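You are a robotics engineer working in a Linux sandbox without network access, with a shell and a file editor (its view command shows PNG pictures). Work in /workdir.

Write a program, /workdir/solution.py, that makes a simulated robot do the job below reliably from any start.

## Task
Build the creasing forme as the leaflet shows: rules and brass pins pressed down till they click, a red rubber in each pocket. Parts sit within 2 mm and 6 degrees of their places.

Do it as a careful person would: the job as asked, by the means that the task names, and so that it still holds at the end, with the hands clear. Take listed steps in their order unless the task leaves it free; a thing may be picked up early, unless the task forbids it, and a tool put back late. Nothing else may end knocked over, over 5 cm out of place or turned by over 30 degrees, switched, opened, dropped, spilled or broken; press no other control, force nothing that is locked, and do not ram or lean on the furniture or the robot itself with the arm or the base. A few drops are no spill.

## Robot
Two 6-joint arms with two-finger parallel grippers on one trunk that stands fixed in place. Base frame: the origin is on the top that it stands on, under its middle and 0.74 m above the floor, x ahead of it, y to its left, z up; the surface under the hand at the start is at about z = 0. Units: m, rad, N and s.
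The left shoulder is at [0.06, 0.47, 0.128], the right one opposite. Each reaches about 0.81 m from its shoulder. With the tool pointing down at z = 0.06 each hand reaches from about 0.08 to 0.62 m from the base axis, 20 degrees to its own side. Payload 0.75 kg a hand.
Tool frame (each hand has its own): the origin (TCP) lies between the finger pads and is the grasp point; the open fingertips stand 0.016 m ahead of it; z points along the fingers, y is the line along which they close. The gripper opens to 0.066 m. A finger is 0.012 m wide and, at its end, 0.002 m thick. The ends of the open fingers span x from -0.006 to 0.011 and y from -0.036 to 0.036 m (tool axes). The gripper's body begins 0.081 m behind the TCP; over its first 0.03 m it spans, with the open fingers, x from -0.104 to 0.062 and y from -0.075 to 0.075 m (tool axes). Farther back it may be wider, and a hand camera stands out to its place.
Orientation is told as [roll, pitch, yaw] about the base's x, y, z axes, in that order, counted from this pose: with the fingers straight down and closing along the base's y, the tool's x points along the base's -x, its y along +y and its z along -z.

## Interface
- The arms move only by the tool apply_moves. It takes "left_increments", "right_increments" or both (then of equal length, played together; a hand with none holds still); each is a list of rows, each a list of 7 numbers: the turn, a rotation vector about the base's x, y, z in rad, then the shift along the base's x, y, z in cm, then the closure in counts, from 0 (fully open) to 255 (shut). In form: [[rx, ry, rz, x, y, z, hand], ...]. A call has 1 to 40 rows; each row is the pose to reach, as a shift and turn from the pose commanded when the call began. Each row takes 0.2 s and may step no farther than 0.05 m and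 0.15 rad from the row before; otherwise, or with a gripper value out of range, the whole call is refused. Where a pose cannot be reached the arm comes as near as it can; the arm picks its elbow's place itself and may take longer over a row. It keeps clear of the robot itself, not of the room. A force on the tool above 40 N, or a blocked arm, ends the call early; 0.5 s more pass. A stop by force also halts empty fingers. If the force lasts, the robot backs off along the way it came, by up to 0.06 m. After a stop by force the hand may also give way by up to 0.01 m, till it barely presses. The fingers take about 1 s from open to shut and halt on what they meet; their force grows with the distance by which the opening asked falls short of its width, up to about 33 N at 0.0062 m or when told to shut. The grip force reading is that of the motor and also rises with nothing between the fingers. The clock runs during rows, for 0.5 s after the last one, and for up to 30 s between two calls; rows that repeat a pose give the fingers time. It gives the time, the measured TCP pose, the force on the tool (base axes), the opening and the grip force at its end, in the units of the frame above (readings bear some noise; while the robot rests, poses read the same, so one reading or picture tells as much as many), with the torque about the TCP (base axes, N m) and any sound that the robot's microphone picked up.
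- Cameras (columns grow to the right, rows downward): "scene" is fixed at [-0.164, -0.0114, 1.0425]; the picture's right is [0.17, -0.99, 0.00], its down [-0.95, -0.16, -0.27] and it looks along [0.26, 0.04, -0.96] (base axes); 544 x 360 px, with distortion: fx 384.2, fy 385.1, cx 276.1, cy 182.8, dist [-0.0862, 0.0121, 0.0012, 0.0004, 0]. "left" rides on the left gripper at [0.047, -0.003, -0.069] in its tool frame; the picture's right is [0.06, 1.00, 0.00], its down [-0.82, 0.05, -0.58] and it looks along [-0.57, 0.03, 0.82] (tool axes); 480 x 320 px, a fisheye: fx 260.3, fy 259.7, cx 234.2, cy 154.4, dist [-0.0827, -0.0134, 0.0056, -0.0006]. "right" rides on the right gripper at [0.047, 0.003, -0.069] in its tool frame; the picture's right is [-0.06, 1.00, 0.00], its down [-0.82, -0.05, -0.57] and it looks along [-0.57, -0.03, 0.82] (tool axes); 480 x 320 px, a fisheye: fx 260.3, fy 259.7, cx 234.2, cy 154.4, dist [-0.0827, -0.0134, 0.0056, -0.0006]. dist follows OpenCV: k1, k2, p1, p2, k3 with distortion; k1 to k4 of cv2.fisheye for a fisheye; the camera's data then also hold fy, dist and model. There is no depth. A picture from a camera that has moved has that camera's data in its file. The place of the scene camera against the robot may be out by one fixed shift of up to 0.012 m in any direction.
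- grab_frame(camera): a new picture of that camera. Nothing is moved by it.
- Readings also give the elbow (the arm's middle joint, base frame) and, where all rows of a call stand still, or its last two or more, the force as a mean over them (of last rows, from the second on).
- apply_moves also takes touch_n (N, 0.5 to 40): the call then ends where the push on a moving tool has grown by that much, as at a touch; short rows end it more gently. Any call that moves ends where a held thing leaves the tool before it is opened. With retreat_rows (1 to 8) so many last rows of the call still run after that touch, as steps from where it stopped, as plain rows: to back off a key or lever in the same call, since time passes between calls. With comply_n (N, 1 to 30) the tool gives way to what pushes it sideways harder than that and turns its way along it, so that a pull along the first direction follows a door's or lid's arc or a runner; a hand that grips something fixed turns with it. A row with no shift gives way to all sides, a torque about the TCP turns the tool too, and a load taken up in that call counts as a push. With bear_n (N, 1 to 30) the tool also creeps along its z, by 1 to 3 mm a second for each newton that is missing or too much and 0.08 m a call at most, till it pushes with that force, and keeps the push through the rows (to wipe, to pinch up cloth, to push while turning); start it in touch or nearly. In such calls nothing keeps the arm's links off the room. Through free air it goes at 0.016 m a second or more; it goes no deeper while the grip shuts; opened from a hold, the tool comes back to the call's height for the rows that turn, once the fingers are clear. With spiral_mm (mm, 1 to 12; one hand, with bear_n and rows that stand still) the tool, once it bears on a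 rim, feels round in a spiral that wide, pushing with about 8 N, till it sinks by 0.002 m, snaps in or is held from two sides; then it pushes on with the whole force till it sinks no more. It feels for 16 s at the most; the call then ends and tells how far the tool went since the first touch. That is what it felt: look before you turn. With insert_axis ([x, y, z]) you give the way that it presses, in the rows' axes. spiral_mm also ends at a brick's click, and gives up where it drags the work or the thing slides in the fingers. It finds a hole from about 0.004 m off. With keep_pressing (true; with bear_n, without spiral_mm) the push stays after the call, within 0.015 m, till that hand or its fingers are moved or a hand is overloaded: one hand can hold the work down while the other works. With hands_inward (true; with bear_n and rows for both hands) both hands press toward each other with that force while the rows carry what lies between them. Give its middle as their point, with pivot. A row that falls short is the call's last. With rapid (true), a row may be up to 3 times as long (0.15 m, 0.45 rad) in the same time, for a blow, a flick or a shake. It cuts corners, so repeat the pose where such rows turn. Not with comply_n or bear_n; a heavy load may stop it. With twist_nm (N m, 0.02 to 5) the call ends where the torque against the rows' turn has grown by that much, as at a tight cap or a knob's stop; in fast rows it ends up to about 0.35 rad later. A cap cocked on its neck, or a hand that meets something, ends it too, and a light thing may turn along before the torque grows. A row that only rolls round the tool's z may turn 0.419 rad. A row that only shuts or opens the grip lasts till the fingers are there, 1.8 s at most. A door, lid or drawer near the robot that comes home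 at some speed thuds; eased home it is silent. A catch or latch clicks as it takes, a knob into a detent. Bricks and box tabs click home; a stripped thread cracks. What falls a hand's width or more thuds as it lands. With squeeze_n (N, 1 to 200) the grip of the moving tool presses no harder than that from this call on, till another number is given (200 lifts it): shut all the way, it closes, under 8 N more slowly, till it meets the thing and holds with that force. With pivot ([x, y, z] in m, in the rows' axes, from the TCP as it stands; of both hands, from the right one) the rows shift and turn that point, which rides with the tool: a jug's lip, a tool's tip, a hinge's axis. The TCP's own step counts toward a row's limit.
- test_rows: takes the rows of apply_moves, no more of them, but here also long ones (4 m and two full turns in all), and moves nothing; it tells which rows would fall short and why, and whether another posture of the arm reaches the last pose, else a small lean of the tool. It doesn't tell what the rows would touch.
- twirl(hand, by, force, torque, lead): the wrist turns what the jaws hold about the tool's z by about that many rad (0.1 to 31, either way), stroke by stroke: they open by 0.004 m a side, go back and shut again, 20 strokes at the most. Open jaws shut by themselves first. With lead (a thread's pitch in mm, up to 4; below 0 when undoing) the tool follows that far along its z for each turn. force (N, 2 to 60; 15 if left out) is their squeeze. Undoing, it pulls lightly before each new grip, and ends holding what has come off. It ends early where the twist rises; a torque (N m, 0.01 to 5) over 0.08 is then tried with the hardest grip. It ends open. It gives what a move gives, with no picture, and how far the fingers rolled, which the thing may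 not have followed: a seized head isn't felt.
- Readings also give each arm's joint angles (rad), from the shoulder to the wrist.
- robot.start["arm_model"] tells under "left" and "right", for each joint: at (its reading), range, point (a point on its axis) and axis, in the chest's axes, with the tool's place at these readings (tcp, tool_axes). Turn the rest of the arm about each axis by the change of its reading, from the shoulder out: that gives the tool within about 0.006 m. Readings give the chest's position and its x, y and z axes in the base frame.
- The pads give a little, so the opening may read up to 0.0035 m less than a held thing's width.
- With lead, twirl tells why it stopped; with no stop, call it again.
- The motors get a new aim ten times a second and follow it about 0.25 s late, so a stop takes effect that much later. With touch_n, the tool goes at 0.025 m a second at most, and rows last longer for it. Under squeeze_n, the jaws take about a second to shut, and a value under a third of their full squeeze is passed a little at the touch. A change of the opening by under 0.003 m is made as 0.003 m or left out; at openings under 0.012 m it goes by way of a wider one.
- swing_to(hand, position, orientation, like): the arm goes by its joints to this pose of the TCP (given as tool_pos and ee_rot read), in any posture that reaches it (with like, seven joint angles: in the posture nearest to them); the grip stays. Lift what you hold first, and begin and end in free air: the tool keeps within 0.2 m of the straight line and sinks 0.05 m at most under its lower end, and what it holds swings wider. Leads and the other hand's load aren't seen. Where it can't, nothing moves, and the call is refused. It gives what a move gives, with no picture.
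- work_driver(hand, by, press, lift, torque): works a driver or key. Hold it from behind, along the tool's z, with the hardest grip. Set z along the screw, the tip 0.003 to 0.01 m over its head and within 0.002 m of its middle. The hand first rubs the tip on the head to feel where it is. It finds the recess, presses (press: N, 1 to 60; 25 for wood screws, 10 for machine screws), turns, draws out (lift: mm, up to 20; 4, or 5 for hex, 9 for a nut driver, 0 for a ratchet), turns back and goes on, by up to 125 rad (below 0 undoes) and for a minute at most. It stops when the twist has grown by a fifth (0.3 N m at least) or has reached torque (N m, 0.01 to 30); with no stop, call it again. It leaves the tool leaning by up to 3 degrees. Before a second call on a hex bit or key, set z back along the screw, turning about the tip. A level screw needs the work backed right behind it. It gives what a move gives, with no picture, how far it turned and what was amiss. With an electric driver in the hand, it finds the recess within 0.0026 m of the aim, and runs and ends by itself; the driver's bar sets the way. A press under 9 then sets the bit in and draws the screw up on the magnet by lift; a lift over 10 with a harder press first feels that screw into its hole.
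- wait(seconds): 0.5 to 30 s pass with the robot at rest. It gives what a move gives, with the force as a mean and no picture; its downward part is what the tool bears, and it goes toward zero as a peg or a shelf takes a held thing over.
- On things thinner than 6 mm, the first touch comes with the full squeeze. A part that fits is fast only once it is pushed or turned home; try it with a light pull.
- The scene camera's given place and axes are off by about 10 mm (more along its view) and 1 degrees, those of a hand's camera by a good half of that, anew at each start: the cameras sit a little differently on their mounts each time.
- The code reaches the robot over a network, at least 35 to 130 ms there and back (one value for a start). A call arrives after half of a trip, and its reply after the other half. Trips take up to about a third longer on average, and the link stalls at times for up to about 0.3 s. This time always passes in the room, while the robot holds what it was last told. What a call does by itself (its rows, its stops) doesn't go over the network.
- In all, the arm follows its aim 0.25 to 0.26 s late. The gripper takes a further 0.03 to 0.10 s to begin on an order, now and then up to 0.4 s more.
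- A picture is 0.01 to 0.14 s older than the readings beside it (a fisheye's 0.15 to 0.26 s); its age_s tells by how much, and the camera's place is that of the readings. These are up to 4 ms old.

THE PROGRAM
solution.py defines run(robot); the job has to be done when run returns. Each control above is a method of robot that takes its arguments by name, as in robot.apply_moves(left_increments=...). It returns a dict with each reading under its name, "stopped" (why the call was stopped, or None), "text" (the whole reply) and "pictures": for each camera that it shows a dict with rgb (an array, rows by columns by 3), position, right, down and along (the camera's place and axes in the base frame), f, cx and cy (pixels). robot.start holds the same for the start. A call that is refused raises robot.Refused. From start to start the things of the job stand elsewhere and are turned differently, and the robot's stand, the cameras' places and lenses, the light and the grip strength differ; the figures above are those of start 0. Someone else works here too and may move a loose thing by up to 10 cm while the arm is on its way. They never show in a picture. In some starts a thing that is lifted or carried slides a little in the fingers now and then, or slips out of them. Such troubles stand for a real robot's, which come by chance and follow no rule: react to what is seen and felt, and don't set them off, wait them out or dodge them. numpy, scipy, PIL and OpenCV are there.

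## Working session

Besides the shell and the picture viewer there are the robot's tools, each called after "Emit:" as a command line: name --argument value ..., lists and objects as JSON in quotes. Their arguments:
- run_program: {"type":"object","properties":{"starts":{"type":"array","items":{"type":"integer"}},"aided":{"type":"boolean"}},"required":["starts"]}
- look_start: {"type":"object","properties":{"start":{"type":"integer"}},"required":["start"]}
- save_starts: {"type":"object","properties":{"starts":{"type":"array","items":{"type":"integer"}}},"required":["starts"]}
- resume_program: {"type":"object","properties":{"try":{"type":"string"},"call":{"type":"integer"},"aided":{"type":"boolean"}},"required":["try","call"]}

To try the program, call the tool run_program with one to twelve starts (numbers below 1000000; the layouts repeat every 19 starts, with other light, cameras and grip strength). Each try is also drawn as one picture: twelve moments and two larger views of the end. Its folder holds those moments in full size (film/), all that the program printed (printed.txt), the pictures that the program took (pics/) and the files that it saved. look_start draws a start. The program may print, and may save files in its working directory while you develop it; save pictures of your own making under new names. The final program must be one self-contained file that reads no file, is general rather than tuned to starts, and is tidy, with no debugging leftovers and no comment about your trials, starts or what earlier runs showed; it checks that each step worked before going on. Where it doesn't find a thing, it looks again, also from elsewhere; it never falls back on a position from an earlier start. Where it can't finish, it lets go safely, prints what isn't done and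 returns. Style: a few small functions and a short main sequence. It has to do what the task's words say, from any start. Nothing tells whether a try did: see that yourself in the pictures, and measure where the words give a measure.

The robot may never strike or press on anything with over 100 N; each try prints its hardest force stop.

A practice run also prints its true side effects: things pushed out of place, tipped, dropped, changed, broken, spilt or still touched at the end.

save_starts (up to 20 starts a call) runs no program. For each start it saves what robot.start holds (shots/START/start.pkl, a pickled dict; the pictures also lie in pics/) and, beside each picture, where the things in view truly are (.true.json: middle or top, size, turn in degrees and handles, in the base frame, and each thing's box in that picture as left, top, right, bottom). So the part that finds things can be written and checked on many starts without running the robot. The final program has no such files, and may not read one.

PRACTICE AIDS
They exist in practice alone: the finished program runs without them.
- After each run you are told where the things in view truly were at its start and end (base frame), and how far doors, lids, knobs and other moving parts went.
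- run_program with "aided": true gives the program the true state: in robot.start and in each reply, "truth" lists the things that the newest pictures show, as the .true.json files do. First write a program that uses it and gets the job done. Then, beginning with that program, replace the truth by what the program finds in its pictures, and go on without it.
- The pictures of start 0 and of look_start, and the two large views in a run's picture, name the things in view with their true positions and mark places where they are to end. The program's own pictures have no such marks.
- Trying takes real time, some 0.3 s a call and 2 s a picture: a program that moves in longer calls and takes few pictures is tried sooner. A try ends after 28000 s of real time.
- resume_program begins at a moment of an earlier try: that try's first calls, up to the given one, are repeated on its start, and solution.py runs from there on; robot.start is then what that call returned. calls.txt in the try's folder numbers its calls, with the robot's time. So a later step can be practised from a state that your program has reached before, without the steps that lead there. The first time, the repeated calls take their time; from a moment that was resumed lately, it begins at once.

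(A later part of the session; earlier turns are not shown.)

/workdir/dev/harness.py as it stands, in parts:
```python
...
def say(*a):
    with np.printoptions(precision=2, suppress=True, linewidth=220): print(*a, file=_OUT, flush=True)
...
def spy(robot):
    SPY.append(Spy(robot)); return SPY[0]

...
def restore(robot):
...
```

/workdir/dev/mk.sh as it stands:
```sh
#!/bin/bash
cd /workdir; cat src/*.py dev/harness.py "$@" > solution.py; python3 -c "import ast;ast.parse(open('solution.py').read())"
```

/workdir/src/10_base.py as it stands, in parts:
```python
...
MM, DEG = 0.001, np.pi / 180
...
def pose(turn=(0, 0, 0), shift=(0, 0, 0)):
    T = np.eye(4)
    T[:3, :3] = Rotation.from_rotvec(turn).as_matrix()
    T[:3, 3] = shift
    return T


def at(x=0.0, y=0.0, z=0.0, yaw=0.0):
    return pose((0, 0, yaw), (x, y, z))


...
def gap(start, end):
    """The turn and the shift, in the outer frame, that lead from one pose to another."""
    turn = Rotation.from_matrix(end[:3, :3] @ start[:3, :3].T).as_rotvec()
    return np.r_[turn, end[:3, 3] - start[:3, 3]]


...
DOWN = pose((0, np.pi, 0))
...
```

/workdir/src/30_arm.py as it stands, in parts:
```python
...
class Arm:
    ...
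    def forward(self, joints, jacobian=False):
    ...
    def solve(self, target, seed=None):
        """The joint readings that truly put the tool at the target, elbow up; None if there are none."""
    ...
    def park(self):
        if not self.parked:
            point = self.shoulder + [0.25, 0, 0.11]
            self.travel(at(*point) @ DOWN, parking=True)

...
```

View /workdir/v/a.png

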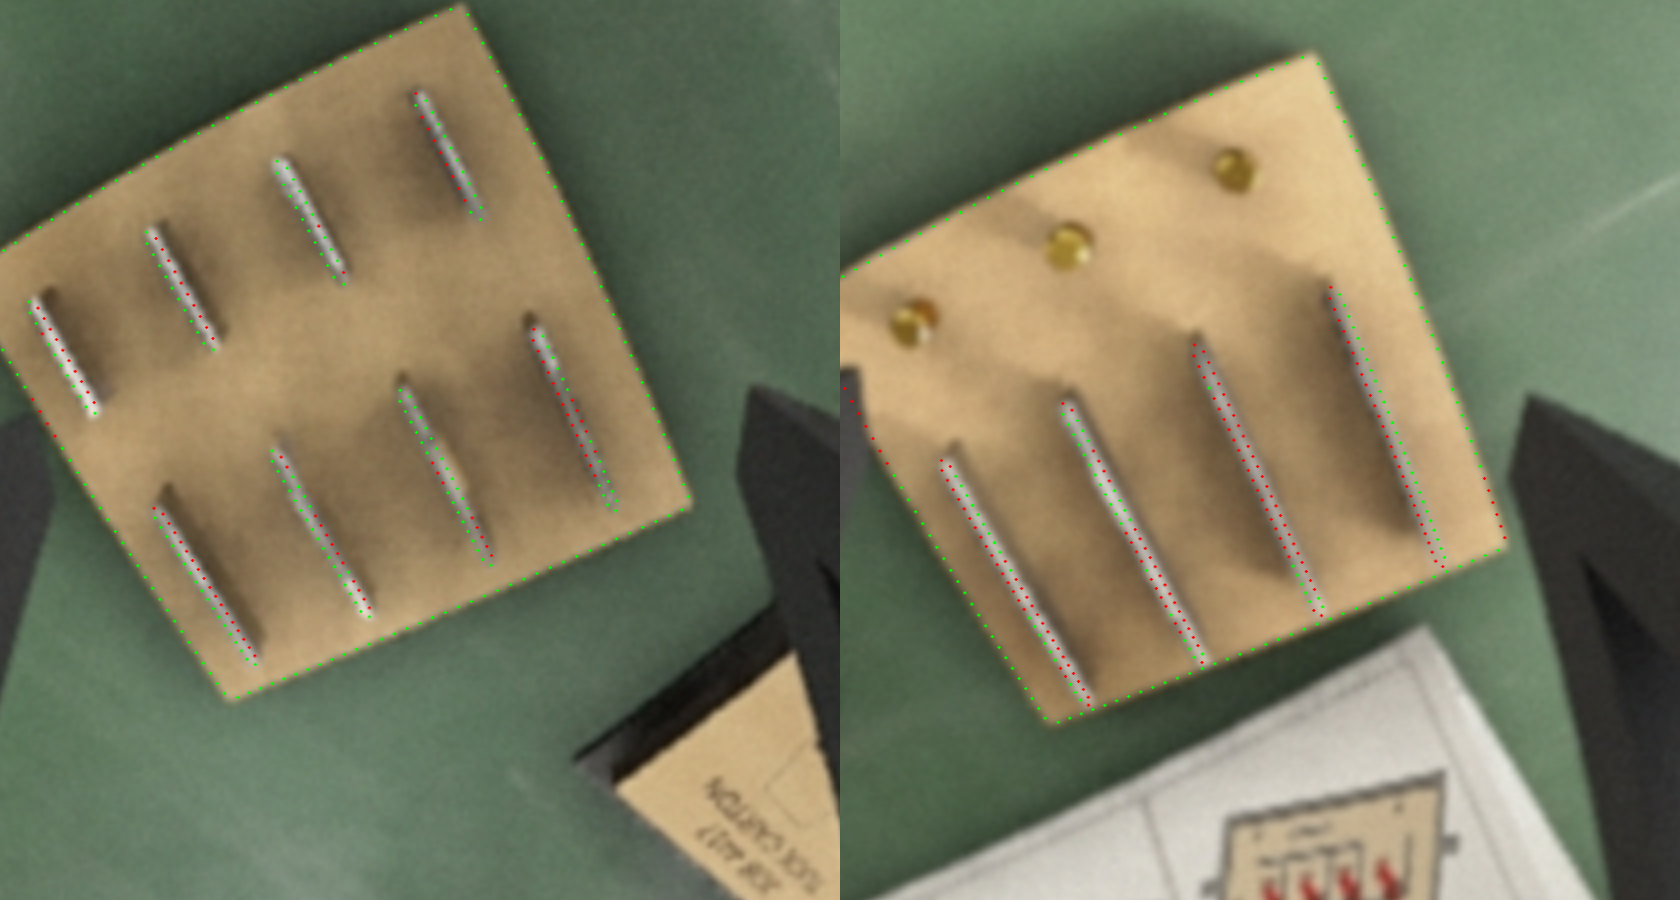

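```bash
cd /workdir && cat > dev/e11.py <<'EOF'
import re
def run(robot):
    robot = spy(robot)
    arms, forme, racks = restore(robot)[:3]
    for a in arms: a.park()
    arm = arms[1]; here = arm.forward(arm.aim)
    rs = np.arange(0.24, 0.07, -0.01)
    for bearing in (0, 50, 90, 115):
        for lean in (0, -10, -20, 15):
            out = []
            for yaw in (0, 45, 90, -45, -90, 135, -135):
                Ts = [at(*arm.shoulder[:2], 0, b * DEG) @ at(0.25, 0, 0.1) @ DOWN for b in (bearing / 2, bearing)]
                Ts += [at(*arm.shoulder[:2], 0, bearing * DEG) @ at(r, 0, 0.025) @ pose((0, -lean * DEG, 0)) @ at(yaw=yaw * DEG) @ DOWN for r in rs]
                rows = [[*(gap(here, T) * [1, 1, 1, 100, 100, 100]).tolist(), 130] for T in Ts]
                r = robot.test_rows(right_increments=rows)
                m = re.findall(r'\(row (\d+): ([^;]*)', r['text'])
                own = [q for q, T in zip(rs, Ts[2:]) if arm.solve(T) is not None]
                out.append('%3d %-14s/%3d' % (rs[max(0, int(m[0][0]) - 3)] * 1000 if m else 0, m[0][1][-14:] if m else '', min(own + [.999]) * 1000))
            say('%4d %4d' % (bearing, lean), *out)
EOF
dev/mk.sh dev/st.py dev/e11.py
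```

```text
(no output)
```

Emit:
resume_program --try "015_start0" --call 415 --aided true

```text
start 0: the program ran to its end; ended at 461 s after 113 calls; force stops 0; side effects: none; picture: runs/017_start0/film.png
truly, at the start (base frame, m): ejection rubber middle [0.04, -0.094, 0.009], turned -118.0 degrees; ejection rubber middle [0.039, -0.155, 0.009], turned -115.0 degrees; ejection rubber middle [-0.01, -0.278, 0.009], turned -51.0 degrees; ejection rubber middle [-0.005, -0.334, 0.009], turned -84.0 degrees; long creasing rule middle [0.297, 0.363, 0.022], turned -99.0 degrees; long creasing rule middle [0.292, 0.327, 0.022], turned -99.0 degrees; long creasing rule middle [0.286, 0.291, 0.022], turned -99.0 degrees; long creasing rule middle [0.281, 0.256, 0.022], turned -99.0 degrees; medium creasing rule middle [0.209, -0.238, 0.022], turned -108.0 degrees; medium creasing rule middle [0.243, -0.25, 0.022], turned -108.0 degrees; medium creasing rule middle [0.277, -0.261, 0.022], turned -108.0 degrees; medium creasing rule middle [0.312, -0.272, 0.022], turned -108.0 degrees; short creasing rule middle [0.186, -0.309, 0.022], turned -108.0 degrees; short creasing rule middle [0.22, -0.32, 0.022], turned -108.0 degrees; short creasing rule middle [0.254, -0.331, 0.022], turned -108.0 degrees; short creasing rule middle [0.289, -0.342, 0.022], turned -108.0 degrees
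truly, at the end (base frame, m): ejection rubber middle [0.04, -0.094, 0.009], turned -118.0 degrees; ejection rubber middle [0.039, -0.155, 0.009], turned -115.0 degrees; ejection rubber middle [-0.01, -0.278, 0.009], turned -51.0 degrees; ejection rubber middle [-0.005, -0.334, 0.009], turned -84.0 degrees; long creasing rule middle [0.175, 0.01, 0.017], turned -90.0 degrees; long creasing rule middle [0.175, -0.05, 0.017], turned -90.0 degrees; long creasing rule middle [0.175, 0.05, 0.023], turned -90.0 degrees; long creasing rule middle [0.175, 0.11, 0.017], turned -90.0 degrees; medium creasing rule middle [0.09, -0.02, 0.017], turned -90.0 degrees; medium creasing rule middle [0.26, 0.08, 0.017], turned -90.0 degrees; medium creasing rule middle [0.222, 0.08, 0.017], turned -90.0 degrees; medium creasing rule middle [0.128, -0.02, 0.017], turned 90.0 degrees; short creasing rule middle [0.128, 0.03, 0.017], turned -90.0 degrees; short creasing rule middle [0.222, 0.03, 0.017], turned -90.0 degrees; short creasing rule middle [0.222, -0.07, 0.017], turned -90.0 degrees; short creasing rule middle [0.128, -0.07, 0.017], turned -90.0 degrees
```

```bash
cd /workdir && cat runs/017_start0/out.txt
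```

```text
   0    0 129 e robot's body/ 79 139 e robot's body/ 79 139 e robot's body/ 79 139 e robot's body/ 79 139 e robot's body/ 79 139 e robot's body/ 79 139 e robot's body/ 79
   0  -10 119 e robot's body/ 79 129 e robot's body/ 79 129 e robot's body/ 79 129 e robot's body/ 79 129 e robot's body/ 79 129 e robot's body/ 79 129 e robot's body/ 79
   0  -20 109 e robot's body/ 79 119 e robot's body/ 79 119 e robot's body/ 79 119 e robot's body/ 79 119 e robot's body/ 79 119 e robot's body/ 79 119 e robot's body/ 79
   0   15 179 e robot's body/ 79 179 e robot's body/ 79 199 e robot's body/ 79 179 e robot's body/ 79 199 e robot's body/ 79 189 e robot's body/ 79 179 e robot's body/ 79
  50    0 139 e robot's body/ 79 149 e robot's body/ 79 139 e robot's body/ 79 149 e robot's body/ 79 139 e robot's body/ 79 240  the shoulder)/ 79 149 e robot's body/ 79
  50  -10 129 e robot's body/ 79 139 e robot's body/ 79 129 e robot's body/ 79 139 e robot's body/ 79 129 e robot's body/ 79 240  the shoulder)/ 79 139 e robot's body/ 79
  50  -20 119 e robot's body/ 79 129 e robot's body/ 79 129 e robot's body/ 79 129 e robot's body/ 79 129 e robot's body/ 79 240  the shoulder)/ 79 129 e robot's body/ 79
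  50   15 179 e robot's body/ 79 169 e robot's body/ 79 199 e robot's body/ 79 179 e robot's body/ 79 199 e robot's body/ 79 240  the shoulder)/ 79 169 e robot's body/ 79
  90    0 129 e robot's body/ 79 149 e robot's body/ 79 240  the shoulder)/ 79 139 e robot's body/ 79 139 e robot's body/ 79 240  the shoulder)/ 79 139 e robot's body/ 79
  90  -10 119 e robot's body/ 79 139 e robot's body/ 79 240  the shoulder)/ 79 129 e robot's body/ 79 129 e robot's body/ 79 240  the shoulder)/ 79 129 e robot's body/ 79
  90  -20 119 e robot's body/ 79 129 e robot's body/ 79 240  the shoulder)/ 79 119 e robot's body/ 79 119 e robot's body/ 79 240  the shoulder)/ 79 129 e robot's body/ 79
  90   15 179 e robot's body/ 79 179 e robot's body/ 79 240  the shoulder)/ 79 169 e robot's body/ 79 199 e robot's body/ 79 240  the shoulder)/ 79 179 e robot's body/ 79
 115    0 139 e robot's body/ 79 149 e robot's body/ 79 240  the shoulder)/ 79 149 e robot's body/ 79 139 e robot's body/ 79 240  the shoulder)/ 79 149 e robot's body/ 79
 115  -10 129 e robot's body/ 79 139 e robot's body/ 79 240  the shoulder)/ 79 139 e robot's body/ 79 129 e robot's body/ 79 240  the shoulder)/ 79 139 e robot's body/ 79
 115  -20 119 e robot's body/ 79 129 e robot's body/ 79 240  the shoulder)/ 79 129 e robot's body/ 79 119 e robot's body/ 79 240  the shoulder)/ 79 129 e robot's body/ 79
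 115   15 189 e robot's body/ 79 179 e robot's body/ 79 240  the shoulder)/ 79 179 e robot's body/ 79 199 e robot's body/ 79 240  the shoulder)/ 79 179 e robot's body/ 79
```

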